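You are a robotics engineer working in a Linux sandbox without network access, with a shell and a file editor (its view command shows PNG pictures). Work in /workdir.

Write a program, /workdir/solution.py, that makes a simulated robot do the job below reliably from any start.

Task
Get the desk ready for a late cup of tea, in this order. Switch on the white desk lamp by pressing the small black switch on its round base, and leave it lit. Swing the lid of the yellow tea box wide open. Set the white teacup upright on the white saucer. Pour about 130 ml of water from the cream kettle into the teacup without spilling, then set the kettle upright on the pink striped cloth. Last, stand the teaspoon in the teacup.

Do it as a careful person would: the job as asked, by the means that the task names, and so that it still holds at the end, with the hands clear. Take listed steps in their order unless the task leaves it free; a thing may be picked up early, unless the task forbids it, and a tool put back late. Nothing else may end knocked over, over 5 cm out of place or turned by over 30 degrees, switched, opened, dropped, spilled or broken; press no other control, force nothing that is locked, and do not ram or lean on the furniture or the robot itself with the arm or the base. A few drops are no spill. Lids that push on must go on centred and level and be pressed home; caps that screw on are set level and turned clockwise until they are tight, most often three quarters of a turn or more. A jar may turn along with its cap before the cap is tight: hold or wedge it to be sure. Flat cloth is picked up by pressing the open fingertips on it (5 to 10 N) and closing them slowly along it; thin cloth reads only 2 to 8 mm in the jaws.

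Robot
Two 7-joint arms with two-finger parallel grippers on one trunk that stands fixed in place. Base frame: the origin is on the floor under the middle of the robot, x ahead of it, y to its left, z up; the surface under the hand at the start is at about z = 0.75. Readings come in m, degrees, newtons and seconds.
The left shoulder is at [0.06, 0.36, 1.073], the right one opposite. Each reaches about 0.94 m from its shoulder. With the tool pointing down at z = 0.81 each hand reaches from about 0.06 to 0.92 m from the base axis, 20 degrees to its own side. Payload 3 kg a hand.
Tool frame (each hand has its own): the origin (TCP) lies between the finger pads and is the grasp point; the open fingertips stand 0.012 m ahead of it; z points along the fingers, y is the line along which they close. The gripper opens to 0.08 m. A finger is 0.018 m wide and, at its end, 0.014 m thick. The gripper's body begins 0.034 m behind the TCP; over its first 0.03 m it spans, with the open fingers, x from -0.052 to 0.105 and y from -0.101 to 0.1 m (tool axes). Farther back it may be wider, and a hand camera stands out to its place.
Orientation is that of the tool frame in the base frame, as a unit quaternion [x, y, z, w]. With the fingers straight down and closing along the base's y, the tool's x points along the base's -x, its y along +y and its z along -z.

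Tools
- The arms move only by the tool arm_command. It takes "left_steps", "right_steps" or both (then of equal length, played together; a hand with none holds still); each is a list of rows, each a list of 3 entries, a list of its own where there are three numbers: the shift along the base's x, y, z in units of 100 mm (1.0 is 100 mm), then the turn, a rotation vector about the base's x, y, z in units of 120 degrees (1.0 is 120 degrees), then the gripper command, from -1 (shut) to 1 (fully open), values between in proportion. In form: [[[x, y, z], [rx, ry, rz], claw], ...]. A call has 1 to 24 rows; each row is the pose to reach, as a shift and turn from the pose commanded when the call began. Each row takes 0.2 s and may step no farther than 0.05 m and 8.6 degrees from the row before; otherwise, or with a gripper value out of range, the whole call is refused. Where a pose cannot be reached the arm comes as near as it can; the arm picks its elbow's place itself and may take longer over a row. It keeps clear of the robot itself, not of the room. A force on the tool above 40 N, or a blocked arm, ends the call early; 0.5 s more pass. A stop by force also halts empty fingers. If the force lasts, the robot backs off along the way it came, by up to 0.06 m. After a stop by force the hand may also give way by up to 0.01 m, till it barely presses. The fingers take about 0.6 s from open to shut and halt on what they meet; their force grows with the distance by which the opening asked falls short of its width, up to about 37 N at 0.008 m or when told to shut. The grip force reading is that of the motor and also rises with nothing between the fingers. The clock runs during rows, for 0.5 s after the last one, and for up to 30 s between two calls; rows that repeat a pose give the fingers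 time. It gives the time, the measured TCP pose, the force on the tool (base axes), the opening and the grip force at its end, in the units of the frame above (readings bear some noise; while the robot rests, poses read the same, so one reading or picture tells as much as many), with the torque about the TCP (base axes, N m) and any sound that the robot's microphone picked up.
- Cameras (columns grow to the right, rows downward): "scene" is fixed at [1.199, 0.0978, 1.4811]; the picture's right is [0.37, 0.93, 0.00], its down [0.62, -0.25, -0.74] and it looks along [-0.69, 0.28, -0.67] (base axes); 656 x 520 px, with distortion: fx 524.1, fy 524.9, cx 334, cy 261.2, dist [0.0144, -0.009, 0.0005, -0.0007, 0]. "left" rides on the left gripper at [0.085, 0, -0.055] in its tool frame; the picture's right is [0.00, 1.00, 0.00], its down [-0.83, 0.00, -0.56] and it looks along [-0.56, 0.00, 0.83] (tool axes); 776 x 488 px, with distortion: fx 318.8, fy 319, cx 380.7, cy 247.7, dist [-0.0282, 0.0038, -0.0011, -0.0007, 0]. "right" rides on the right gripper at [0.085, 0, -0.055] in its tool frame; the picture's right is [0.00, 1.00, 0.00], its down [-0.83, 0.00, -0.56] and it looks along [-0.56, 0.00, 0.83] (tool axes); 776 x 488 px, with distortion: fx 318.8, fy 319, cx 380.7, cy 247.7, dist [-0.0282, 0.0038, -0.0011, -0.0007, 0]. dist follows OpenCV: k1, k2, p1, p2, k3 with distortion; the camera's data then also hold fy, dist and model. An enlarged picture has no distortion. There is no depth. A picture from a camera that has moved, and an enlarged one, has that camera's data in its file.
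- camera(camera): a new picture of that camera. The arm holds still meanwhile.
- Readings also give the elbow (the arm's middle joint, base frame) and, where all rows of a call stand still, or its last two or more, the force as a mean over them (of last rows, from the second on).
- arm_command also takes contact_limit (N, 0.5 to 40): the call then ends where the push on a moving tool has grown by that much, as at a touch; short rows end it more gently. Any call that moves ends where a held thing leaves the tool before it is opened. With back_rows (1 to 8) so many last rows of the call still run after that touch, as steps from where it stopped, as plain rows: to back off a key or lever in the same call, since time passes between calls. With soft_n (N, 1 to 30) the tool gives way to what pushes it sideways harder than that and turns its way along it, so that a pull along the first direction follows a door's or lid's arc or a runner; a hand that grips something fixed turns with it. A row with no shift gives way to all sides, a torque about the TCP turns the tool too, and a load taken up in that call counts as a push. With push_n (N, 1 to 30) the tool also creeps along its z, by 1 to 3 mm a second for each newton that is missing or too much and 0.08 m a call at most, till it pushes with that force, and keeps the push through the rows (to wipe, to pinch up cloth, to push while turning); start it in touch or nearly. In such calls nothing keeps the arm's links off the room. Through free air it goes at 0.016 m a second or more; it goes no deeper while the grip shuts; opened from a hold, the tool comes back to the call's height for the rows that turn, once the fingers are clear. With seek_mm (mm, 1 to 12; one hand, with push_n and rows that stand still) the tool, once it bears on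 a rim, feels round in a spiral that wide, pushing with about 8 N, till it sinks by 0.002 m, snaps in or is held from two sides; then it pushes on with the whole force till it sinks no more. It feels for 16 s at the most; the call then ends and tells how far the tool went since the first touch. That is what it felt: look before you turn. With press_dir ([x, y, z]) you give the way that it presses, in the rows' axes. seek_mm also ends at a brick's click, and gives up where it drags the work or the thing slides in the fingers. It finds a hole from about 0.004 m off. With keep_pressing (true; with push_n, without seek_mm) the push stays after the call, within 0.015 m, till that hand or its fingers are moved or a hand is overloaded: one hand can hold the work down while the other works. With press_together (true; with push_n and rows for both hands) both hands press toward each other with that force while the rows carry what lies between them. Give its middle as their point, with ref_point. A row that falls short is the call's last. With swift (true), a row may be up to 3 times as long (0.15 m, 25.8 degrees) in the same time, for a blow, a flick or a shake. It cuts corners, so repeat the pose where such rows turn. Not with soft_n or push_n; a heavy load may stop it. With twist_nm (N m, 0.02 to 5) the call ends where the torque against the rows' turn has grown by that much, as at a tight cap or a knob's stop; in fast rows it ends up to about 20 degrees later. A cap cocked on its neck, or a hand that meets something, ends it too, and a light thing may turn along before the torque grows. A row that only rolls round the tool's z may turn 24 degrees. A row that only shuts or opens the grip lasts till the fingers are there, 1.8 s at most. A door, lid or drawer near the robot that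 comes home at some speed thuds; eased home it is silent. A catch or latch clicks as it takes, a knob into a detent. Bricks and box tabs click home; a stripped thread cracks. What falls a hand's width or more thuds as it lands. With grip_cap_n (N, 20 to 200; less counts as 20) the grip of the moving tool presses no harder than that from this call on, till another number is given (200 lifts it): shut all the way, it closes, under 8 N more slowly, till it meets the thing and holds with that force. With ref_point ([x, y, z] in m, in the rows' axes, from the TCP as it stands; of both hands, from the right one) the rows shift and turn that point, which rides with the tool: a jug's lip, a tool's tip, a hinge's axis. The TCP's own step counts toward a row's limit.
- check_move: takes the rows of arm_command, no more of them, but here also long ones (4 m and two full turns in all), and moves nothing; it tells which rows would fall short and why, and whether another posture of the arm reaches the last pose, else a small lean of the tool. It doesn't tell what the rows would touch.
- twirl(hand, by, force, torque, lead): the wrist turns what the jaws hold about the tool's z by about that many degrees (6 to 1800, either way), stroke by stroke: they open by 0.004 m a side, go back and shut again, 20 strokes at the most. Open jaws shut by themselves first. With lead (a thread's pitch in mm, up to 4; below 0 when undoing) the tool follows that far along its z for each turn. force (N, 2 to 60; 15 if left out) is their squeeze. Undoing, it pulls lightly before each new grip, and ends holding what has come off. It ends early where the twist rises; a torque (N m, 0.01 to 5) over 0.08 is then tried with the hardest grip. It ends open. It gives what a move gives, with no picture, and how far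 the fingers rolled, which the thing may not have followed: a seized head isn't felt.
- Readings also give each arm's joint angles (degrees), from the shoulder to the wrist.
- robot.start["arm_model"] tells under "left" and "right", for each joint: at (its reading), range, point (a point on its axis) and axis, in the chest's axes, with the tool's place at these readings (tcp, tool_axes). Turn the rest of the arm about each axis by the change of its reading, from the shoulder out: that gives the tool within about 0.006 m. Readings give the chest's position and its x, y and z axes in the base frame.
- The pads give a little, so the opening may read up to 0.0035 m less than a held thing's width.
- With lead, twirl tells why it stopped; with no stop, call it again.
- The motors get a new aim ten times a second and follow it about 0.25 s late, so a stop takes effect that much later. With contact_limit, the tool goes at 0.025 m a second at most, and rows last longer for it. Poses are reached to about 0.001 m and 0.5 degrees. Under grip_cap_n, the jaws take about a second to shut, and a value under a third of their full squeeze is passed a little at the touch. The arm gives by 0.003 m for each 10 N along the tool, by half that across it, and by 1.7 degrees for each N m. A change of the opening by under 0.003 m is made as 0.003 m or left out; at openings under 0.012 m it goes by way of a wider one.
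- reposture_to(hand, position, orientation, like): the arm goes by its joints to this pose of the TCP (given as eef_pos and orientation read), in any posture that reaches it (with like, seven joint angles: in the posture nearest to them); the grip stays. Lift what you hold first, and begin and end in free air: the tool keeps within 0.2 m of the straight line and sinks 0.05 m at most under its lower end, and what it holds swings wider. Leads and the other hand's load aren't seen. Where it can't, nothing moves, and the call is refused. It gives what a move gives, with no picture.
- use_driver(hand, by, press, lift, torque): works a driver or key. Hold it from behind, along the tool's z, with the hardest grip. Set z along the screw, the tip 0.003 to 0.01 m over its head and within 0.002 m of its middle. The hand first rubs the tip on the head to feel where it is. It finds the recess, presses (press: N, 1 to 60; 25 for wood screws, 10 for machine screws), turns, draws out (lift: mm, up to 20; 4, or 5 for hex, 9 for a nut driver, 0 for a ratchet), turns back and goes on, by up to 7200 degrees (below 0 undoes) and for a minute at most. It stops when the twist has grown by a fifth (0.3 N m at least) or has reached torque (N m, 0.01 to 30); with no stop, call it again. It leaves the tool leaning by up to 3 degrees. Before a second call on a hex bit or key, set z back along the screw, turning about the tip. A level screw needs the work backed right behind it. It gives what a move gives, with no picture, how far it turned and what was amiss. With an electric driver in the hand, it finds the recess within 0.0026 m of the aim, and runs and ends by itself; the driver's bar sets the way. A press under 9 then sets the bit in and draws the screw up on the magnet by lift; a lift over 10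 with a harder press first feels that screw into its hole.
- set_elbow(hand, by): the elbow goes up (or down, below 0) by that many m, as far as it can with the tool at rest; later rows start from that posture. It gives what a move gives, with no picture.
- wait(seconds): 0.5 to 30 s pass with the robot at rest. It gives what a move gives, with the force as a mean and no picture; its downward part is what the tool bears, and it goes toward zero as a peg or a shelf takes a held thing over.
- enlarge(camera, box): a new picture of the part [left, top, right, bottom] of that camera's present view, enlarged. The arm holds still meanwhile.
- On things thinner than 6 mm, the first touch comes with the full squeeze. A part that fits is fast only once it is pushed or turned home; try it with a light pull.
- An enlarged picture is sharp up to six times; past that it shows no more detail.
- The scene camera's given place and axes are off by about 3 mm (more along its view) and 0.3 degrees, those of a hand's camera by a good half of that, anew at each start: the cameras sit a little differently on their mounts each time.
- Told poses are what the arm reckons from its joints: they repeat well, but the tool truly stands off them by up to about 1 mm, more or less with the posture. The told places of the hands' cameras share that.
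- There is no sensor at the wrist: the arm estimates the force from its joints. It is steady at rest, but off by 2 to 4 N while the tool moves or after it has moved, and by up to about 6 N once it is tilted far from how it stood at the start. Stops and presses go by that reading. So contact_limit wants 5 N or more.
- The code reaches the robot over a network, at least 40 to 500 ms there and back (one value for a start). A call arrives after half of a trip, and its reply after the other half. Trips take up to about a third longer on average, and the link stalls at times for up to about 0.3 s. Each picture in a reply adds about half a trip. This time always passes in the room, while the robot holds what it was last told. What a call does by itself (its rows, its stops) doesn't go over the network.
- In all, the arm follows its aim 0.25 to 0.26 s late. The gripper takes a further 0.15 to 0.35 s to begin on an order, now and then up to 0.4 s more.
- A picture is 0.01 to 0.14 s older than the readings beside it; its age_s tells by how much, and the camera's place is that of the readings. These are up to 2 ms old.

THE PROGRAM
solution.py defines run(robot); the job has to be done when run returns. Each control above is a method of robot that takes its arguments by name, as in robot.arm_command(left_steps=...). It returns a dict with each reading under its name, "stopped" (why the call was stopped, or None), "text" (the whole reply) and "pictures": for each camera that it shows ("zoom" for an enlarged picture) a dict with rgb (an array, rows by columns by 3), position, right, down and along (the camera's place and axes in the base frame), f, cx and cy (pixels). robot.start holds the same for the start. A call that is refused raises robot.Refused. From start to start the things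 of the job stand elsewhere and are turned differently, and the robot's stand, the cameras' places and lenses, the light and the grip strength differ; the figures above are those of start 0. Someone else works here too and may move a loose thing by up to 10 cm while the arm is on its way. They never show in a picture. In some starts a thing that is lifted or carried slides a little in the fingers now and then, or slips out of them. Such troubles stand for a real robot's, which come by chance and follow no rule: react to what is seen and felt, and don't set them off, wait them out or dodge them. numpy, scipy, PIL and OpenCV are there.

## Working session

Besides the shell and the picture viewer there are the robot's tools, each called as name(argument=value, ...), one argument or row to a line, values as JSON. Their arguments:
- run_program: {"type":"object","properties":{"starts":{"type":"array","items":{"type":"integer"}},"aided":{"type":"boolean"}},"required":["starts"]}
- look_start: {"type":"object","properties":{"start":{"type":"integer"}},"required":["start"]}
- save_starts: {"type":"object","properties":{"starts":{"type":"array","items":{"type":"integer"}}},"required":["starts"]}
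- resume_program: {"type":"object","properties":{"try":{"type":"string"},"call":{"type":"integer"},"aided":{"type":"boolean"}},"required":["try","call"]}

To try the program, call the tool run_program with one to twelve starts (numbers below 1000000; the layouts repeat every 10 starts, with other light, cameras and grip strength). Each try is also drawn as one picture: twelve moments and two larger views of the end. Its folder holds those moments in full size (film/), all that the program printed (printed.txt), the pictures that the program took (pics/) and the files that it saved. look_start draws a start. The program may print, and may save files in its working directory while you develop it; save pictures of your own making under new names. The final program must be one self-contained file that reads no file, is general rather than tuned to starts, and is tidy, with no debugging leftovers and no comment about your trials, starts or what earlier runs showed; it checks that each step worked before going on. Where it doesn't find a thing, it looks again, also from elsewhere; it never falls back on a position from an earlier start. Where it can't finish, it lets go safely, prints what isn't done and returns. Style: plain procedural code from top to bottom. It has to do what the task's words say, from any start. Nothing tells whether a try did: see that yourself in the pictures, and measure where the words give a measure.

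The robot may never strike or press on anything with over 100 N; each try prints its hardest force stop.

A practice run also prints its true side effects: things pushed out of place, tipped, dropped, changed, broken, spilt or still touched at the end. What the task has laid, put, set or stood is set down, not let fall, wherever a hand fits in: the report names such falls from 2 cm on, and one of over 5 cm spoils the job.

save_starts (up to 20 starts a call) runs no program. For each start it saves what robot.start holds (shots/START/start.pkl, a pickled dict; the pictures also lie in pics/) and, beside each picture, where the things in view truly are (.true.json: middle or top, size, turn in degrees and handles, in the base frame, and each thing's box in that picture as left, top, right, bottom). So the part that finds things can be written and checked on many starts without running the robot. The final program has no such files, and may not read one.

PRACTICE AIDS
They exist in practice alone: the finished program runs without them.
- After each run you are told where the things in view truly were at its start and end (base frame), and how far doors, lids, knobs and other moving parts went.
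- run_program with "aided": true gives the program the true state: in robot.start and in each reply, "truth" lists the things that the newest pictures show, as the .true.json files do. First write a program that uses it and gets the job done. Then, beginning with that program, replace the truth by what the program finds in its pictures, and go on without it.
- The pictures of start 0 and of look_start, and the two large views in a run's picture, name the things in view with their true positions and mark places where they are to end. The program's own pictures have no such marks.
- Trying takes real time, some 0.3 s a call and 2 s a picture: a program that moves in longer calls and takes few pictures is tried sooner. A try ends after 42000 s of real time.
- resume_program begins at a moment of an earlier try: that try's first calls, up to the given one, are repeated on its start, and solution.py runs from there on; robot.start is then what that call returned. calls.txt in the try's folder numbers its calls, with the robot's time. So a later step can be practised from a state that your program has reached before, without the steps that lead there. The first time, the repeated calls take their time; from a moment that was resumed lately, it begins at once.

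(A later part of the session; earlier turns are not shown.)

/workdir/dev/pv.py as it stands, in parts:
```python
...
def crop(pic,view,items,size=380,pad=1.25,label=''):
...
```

View /tmp/e0.png

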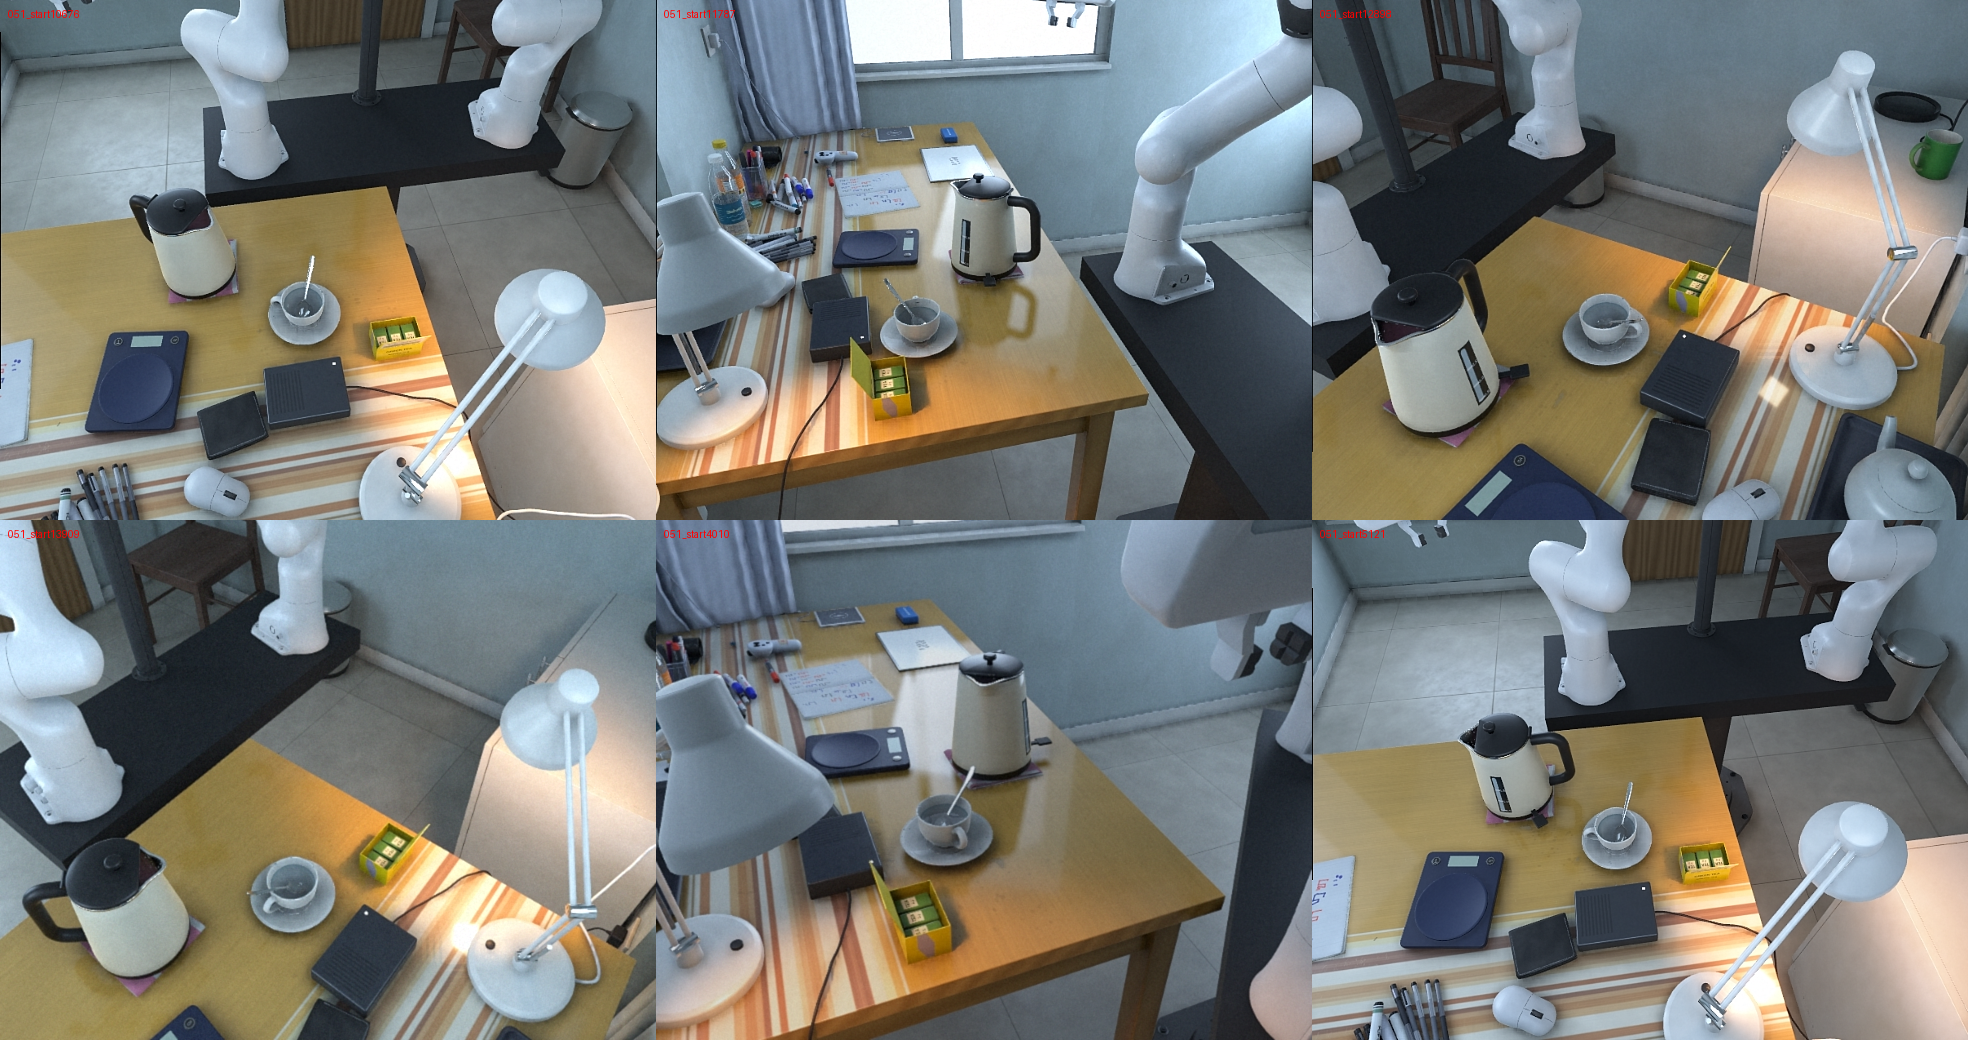

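View /tmp/e1.png

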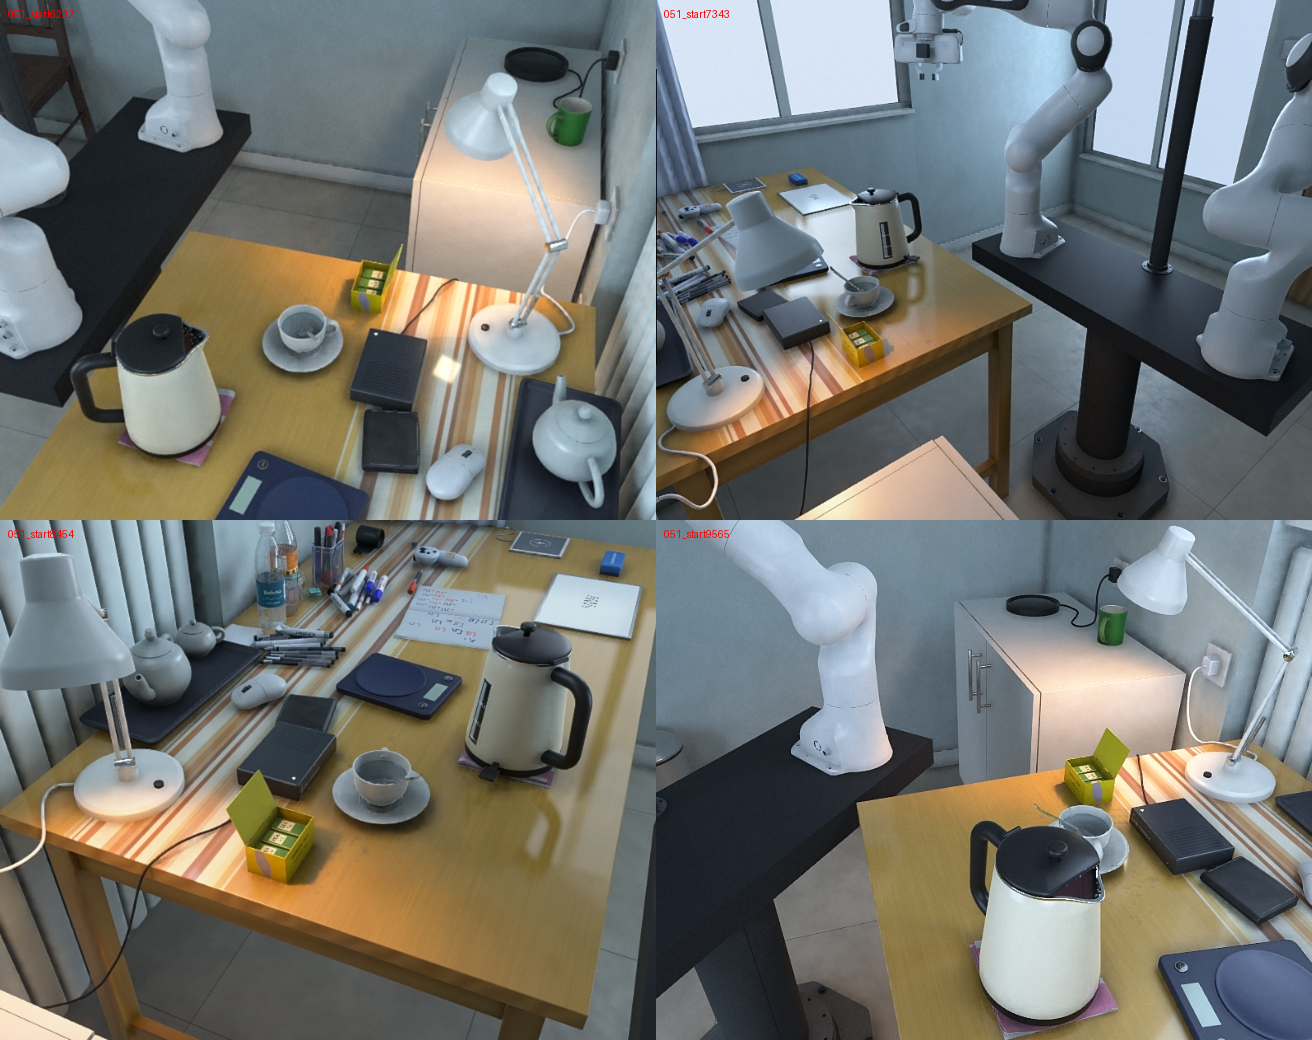

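```bash
cd /workdir; python3 - <<'E'
import glob,re
from PIL import Image, ImageDraw
d='runs/051_start4010/pics/'
ns=['269_left','274_left','278_scene','296_left','308_left','313_left','315_left','321_scene','322_left','328_scene','335_left','338_scene']
W,H=490,340
m=Image.new('RGB',(4*W,3*H))
for i,n in enumerate(ns):
    im=Image.open(d+n+'.png').convert('RGB')
    if 'scene' in n: im=im.crop((120,160,420,368))
    im=im.resize((W,int(W*im.height/im.width)),Image.LANCZOS); ImageDraw.Draw(im).text((4,4),n,fill=(255,0,0)); m.paste(im,((i%4)*W,(i//4)*H))
m.save('/tmp/s.png')
W,H=390,330
m=Image.new('RGB',(5*W,2*H))
for i,d in enumerate(sorted(glob.glob('runs/051_start*'))):
    z=[int(f.split('/')[-1][:3]) for f in sorted(glob.glob(d+'/pics/*_zoom.png'))]
    last=[b for a,b in zip(z,z[1:]) if b-a==3 and b+1 not in z and b+2 not in z and b+3 not in z]
    im=Image.open(f'{d}/pics/{last[-1]:03d}_zoom.png').convert('RGB'); im.thumbnail((W,H)); ImageDraw.Draw(im).text((4,4),d[14:]+' %d'%last[-1],fill=(255,0,0)); m.paste(im,((i%5)*W,(i//5)*H))
m.save('/tmp/z.png')
E
sed -n '/^def drag_spoon/,/^def begin/p' solution.py; tail -n 18 runs/051_start4010/calls.txt | awk '{printf "%s:%s:%s ",$1,$2,substr($4,1,3)}'
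```

```text
def drag_spoon(plans):
    plan, follow_thing = approach("spoon", plan_spoon_drag, plans)
    hand, spoon = plan["hand"], state["things"]["spoon"]
    move(hand, raised(follow_thing(plan["aim"]), 0.008), step=0.008)
    glide(hand, raised(pose_of(hand), -0.02), step=0.001, contact_limit=6)
    place, axes = raised(pose_of(hand), -0.0015)
    move(hand, (place, axes), (place + plan["shift"], axes), step=0.004, contact_limit=20)
    move(hand, raised(pose_of(hand), 0.06), step=0.008)
    keep("spoon", (spoon[0] + plan["shift"], spoon[1]))
    look_closely("spoon", hand)
    go_home(hand)
    survey("spoon")


def stand_spoon_in_cup():
    if state["attempt"] and not locate(state["views"], "spoon", thorough=True):
        box = box_round(state["views"][0], placed(np.vstack([ring(0.11, height, 12) for height in (0, 0.1)]), state["things"]["cup"]))
        state["spoon stands"] = spoon_stands(enlarged("scene", box), 0.8)
        if state["spoon stands"]:
            return
    find("spoon", "cup")
    handy = any(plan["ease"] > 0.12 and not plan["cramped"] for plan in plan_spoon_grasp())
    drags = plan_spoon_drag() if state["attempt"] % 2 or not handy else []
    if drags:
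        drag_spoon(drags)
    hand = grasp("spoon", plan_spoon, make_room(plan_spoon, "spoon", plan_spoon_shift, 0.25))[0]["hand"]
    carry(hand, raised(held_pose(hand), 0.015), step=0.005)
    check_hold(hand)
    for _ in range(4):
        survey("cup")
        stops, cup = best(plan_spoon_way(plan_held(hand)), "bring the spoon to the cup")["over stops"], state["things"]["cup"][0]
        carry_watchfully(hand, stops, step=0.015, angle=0.08)
        survey()
        if within(cup, 0.015)(state["things"]["cup"][0]):
            break
    else:
        raise Failed("the cup was never where it had been seen")
    yaw = yaw_of(stops[-1])
    carry(hand, *[spoon_in_cup(yaw, np.radians(58), height) for height in (0.08, 0.012)], step=0.008)
    carry(hand, spoon_in_cup(yaw, np.radians(54)), step=0.003, angle=0.02, rest=2)
    let_go(hand)
    del state["things"]["spoon"]
    state["spoon stands"] = spoon_stands(look(hand), 0.6)
    go_home(hand)


# ---------------------------------------------------------------- the job

# Each step: what it is to bring about, how that is checked, and how it is done.
STEPS = [
    ("switch on the lamp", lambda: "darkness" in state and lamp_is_lit(), switch_on_lamp),
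    ("open the tea box", lambda: state["lid angle"] > np.radians(90), open_tea_box),
    ("set the cup on the saucer", lambda: stands_on("cup", "saucer", 0.02 if state["poured"] else 0.01), set_cup_on_saucer),
    ("pour the water", lambda: state["poured"], pour_and_rest),
    ("set the kettle on the cloth", lambda: stands_on("kettle", "cloth", 0.035), pour_and_rest),
    ("stand the spoon in the cup", lambda: state["spoon stands"], stand_spoon_in_cup)]
ATTEMPTS = 4


def begin(robot):
289:554.3:cam 290:560.4:arm 291:563.3:arm 292:566.2:arm 293:568.6:arm 294:568.8:cam 295:569.3:cam 296:569.8:cam 297:574.1:arm 298:576.4:arm 299:578.6:arm 300:581.4:arm 301:581.6:cam 302:583.8:rep 303:586.1:rep 304:586.4:cam 305:586.9:cam 306:587.4:cam Traceback (most recent call last):
  File "<stdin>", line 17, in <module>
IndexError: list index out of range
```

View /tmp/s.png

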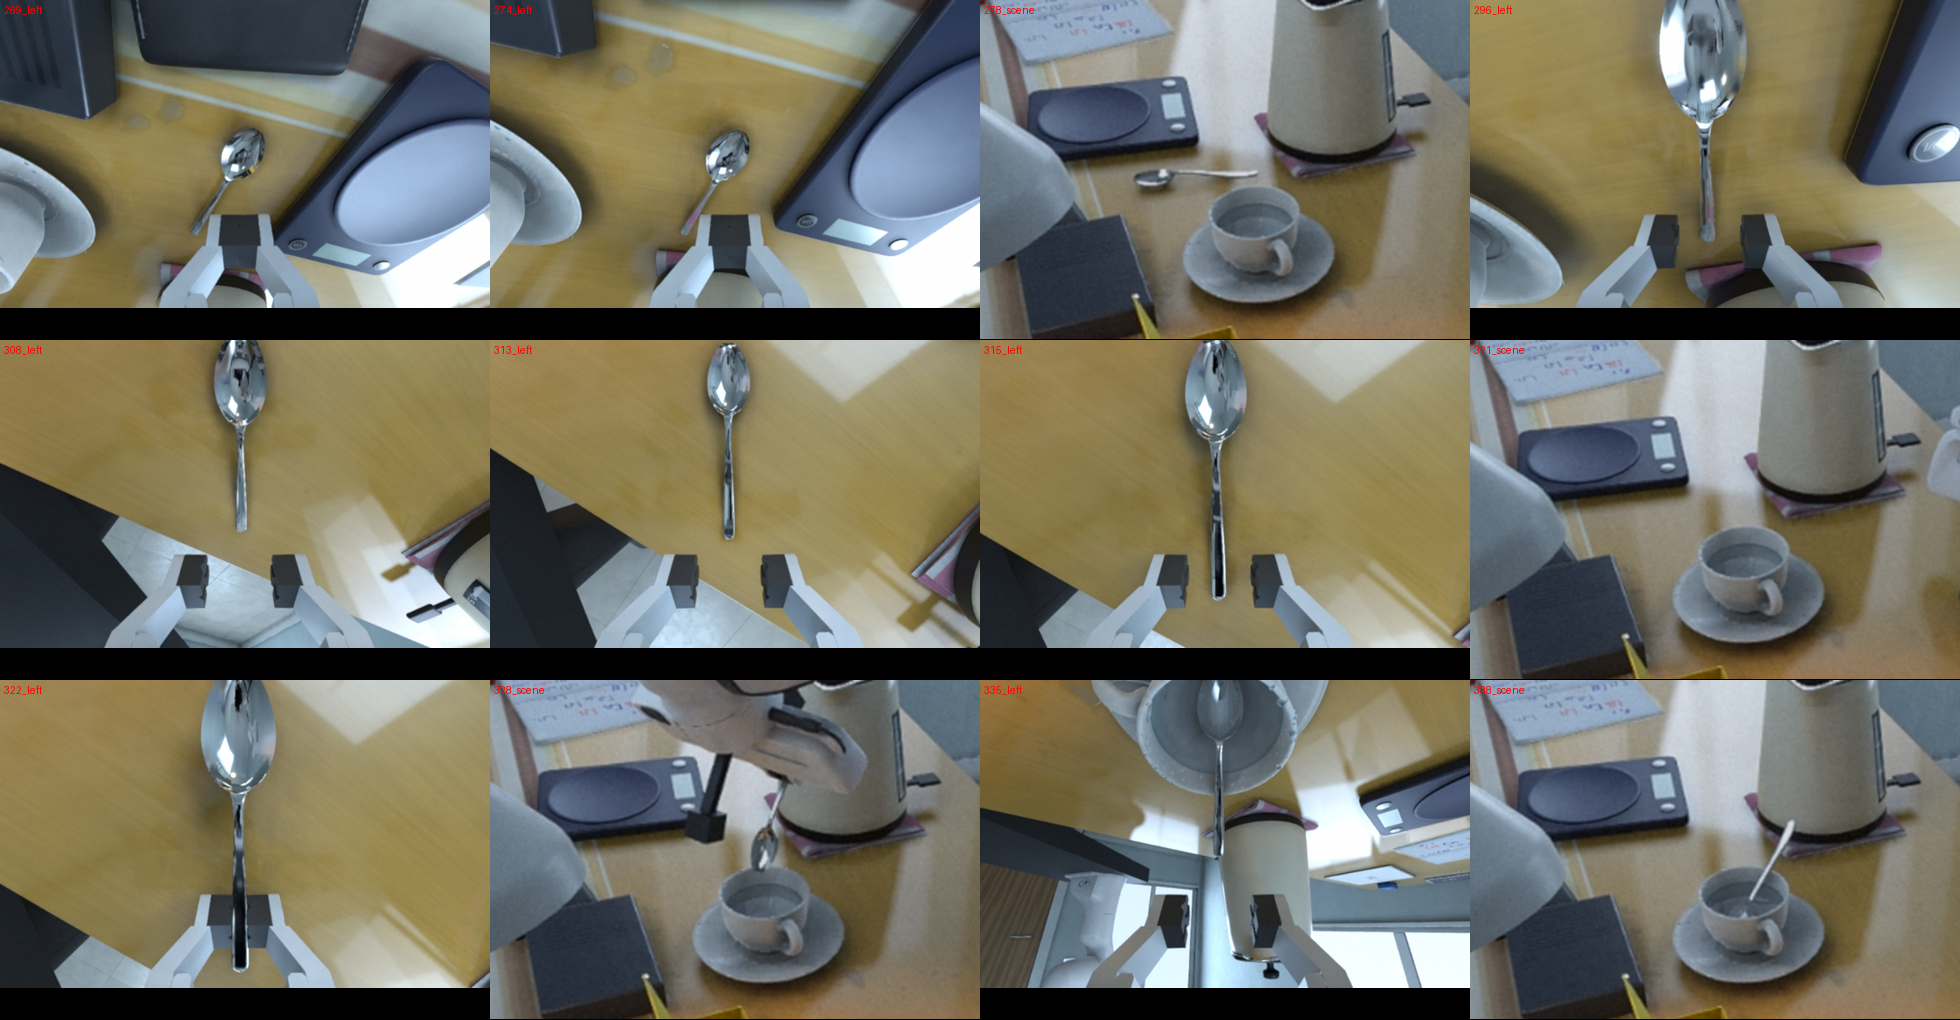

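View /tmp/z.png

```text
The path /tmp/z.png does not exist. Please provide a valid path.
```

```bash
cd /workdir; ls runs/051_start4010/pics | grep png | grep -v zoom | awk -F_ '$1>205 && $1<250' | tr '\n' ' '; python3 - <<'E'
import glob,re
from PIL import Image, ImageDraw
fs=[f for f in sorted(glob.glob('runs/051_start4010/pics/*.png')) if 'zoom' not in f and 205<int(f.split('/')[-1][:3])<248]
fs=[f for f in fs if 'scene' in f or f[-9:]=='right.png' or 'left' in f][-8:]
W,H=490,340
m=Image.new('RGB',(4*W,2*H))
for i,f in enumerate(fs):
    im=Image.open(f).convert('RGB')
    if 'scene' in f: im=im.crop((120,160,420,368))
    im=im.resize((W,int(W*im.height/im.width)),Image.LANCZOS); ImageDraw.Draw(im).text((4,4),f.split('/')[-1],fill=(255,0,0)); m.paste(im,((i%4)*W,(i//4)*H))
m.save('/tmp/s.png')
W,H=390,330
m=Image.new('RGB',(5*W,2*H))
for i,d in enumerate(sorted(glob.glob('runs/051_start*'))):
    z=[int(f.split('/')[-1][:3]) for f in sorted(glob.glob(d+'/pics/*_zoom.png'))]
    last=[b for a,b in zip(z,z[1:]) if 2<=b-a<=4]
    im=Image.open(f'{d}/pics/{last[-1]:03d}_zoom.png').convert('RGB'); im.thumbnail((W,H)); ImageDraw.Draw(im).text((4,4),d[14:]+' %d'%last[-1],fill=(255,0,0)); m.paste(im,((i%5)*W,(i//5)*H))
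m.save('/tmp/z.png')
E
```

```text
206_left.png 210_scene.png 211_left.png 212_right.png 226_left.png 228_left.png 235_scene.png 236_left.png 237_right.png 246_scene.png 247_left.png 248_right.png 
```

View /tmp/s.png

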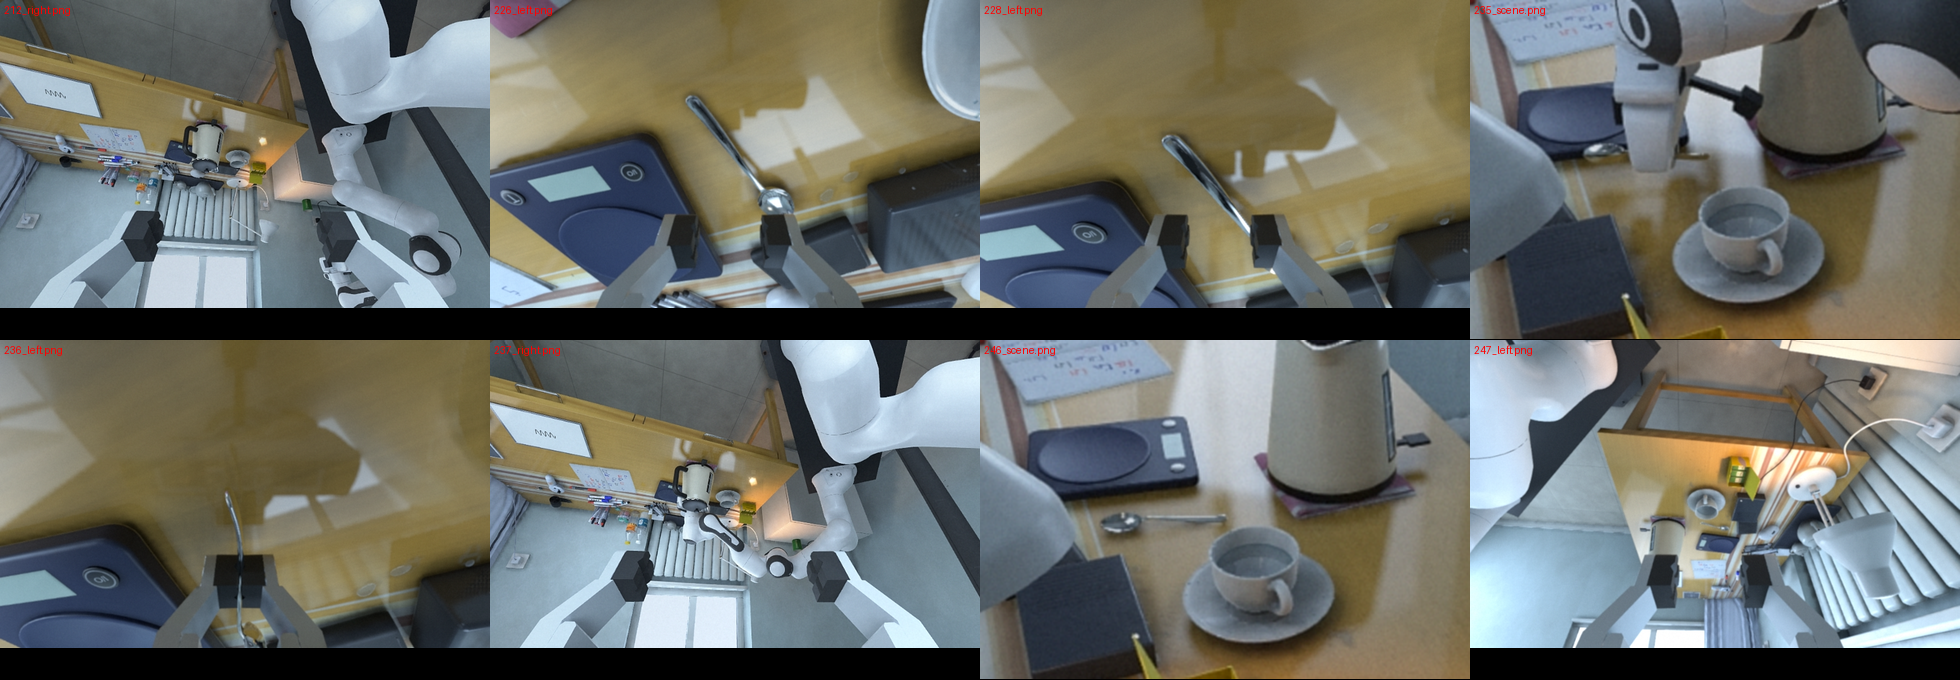

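View /tmp/z.png

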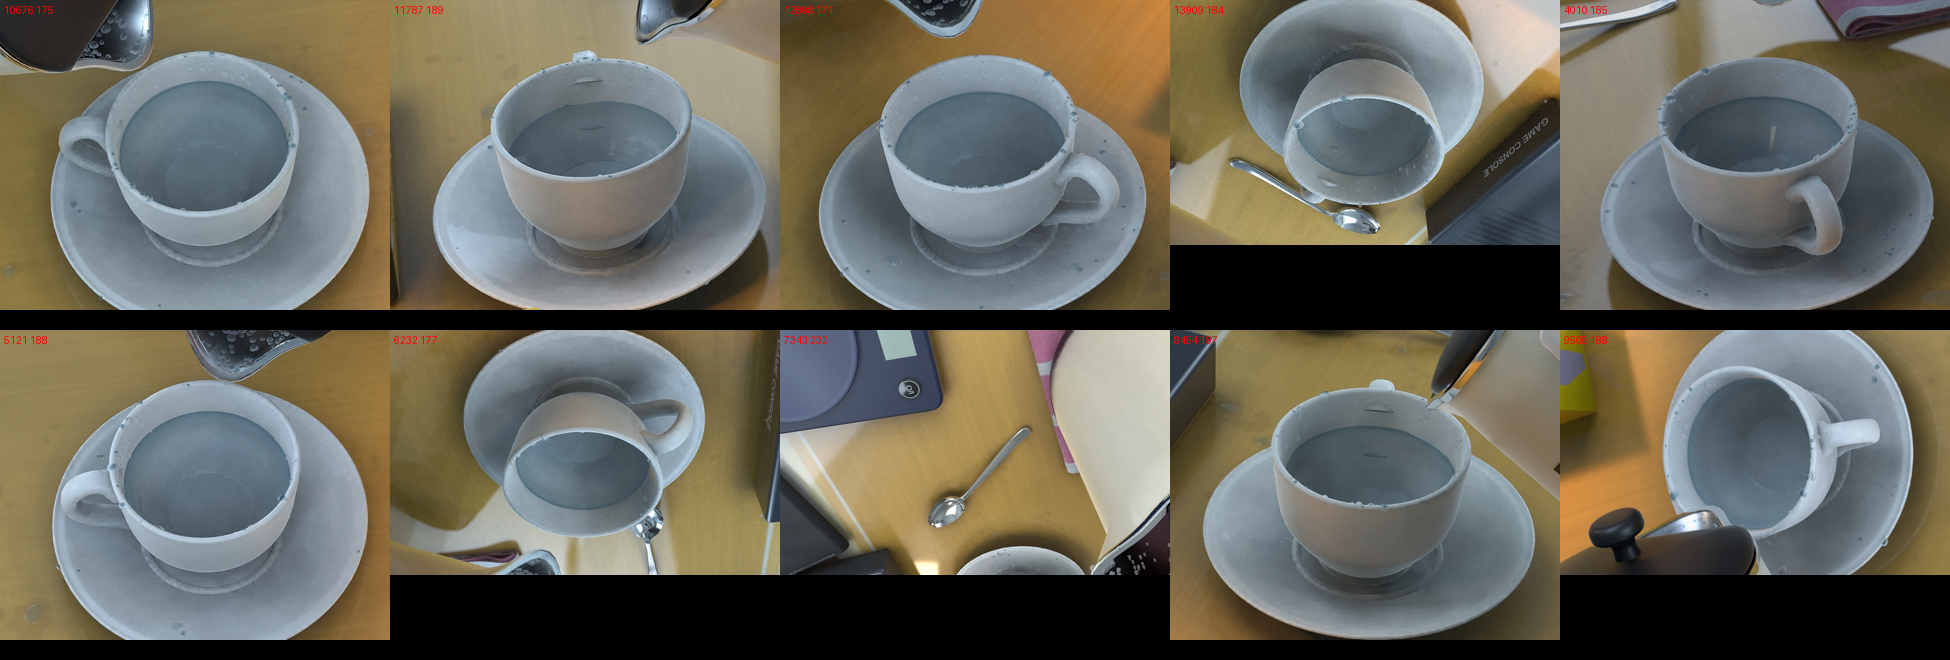

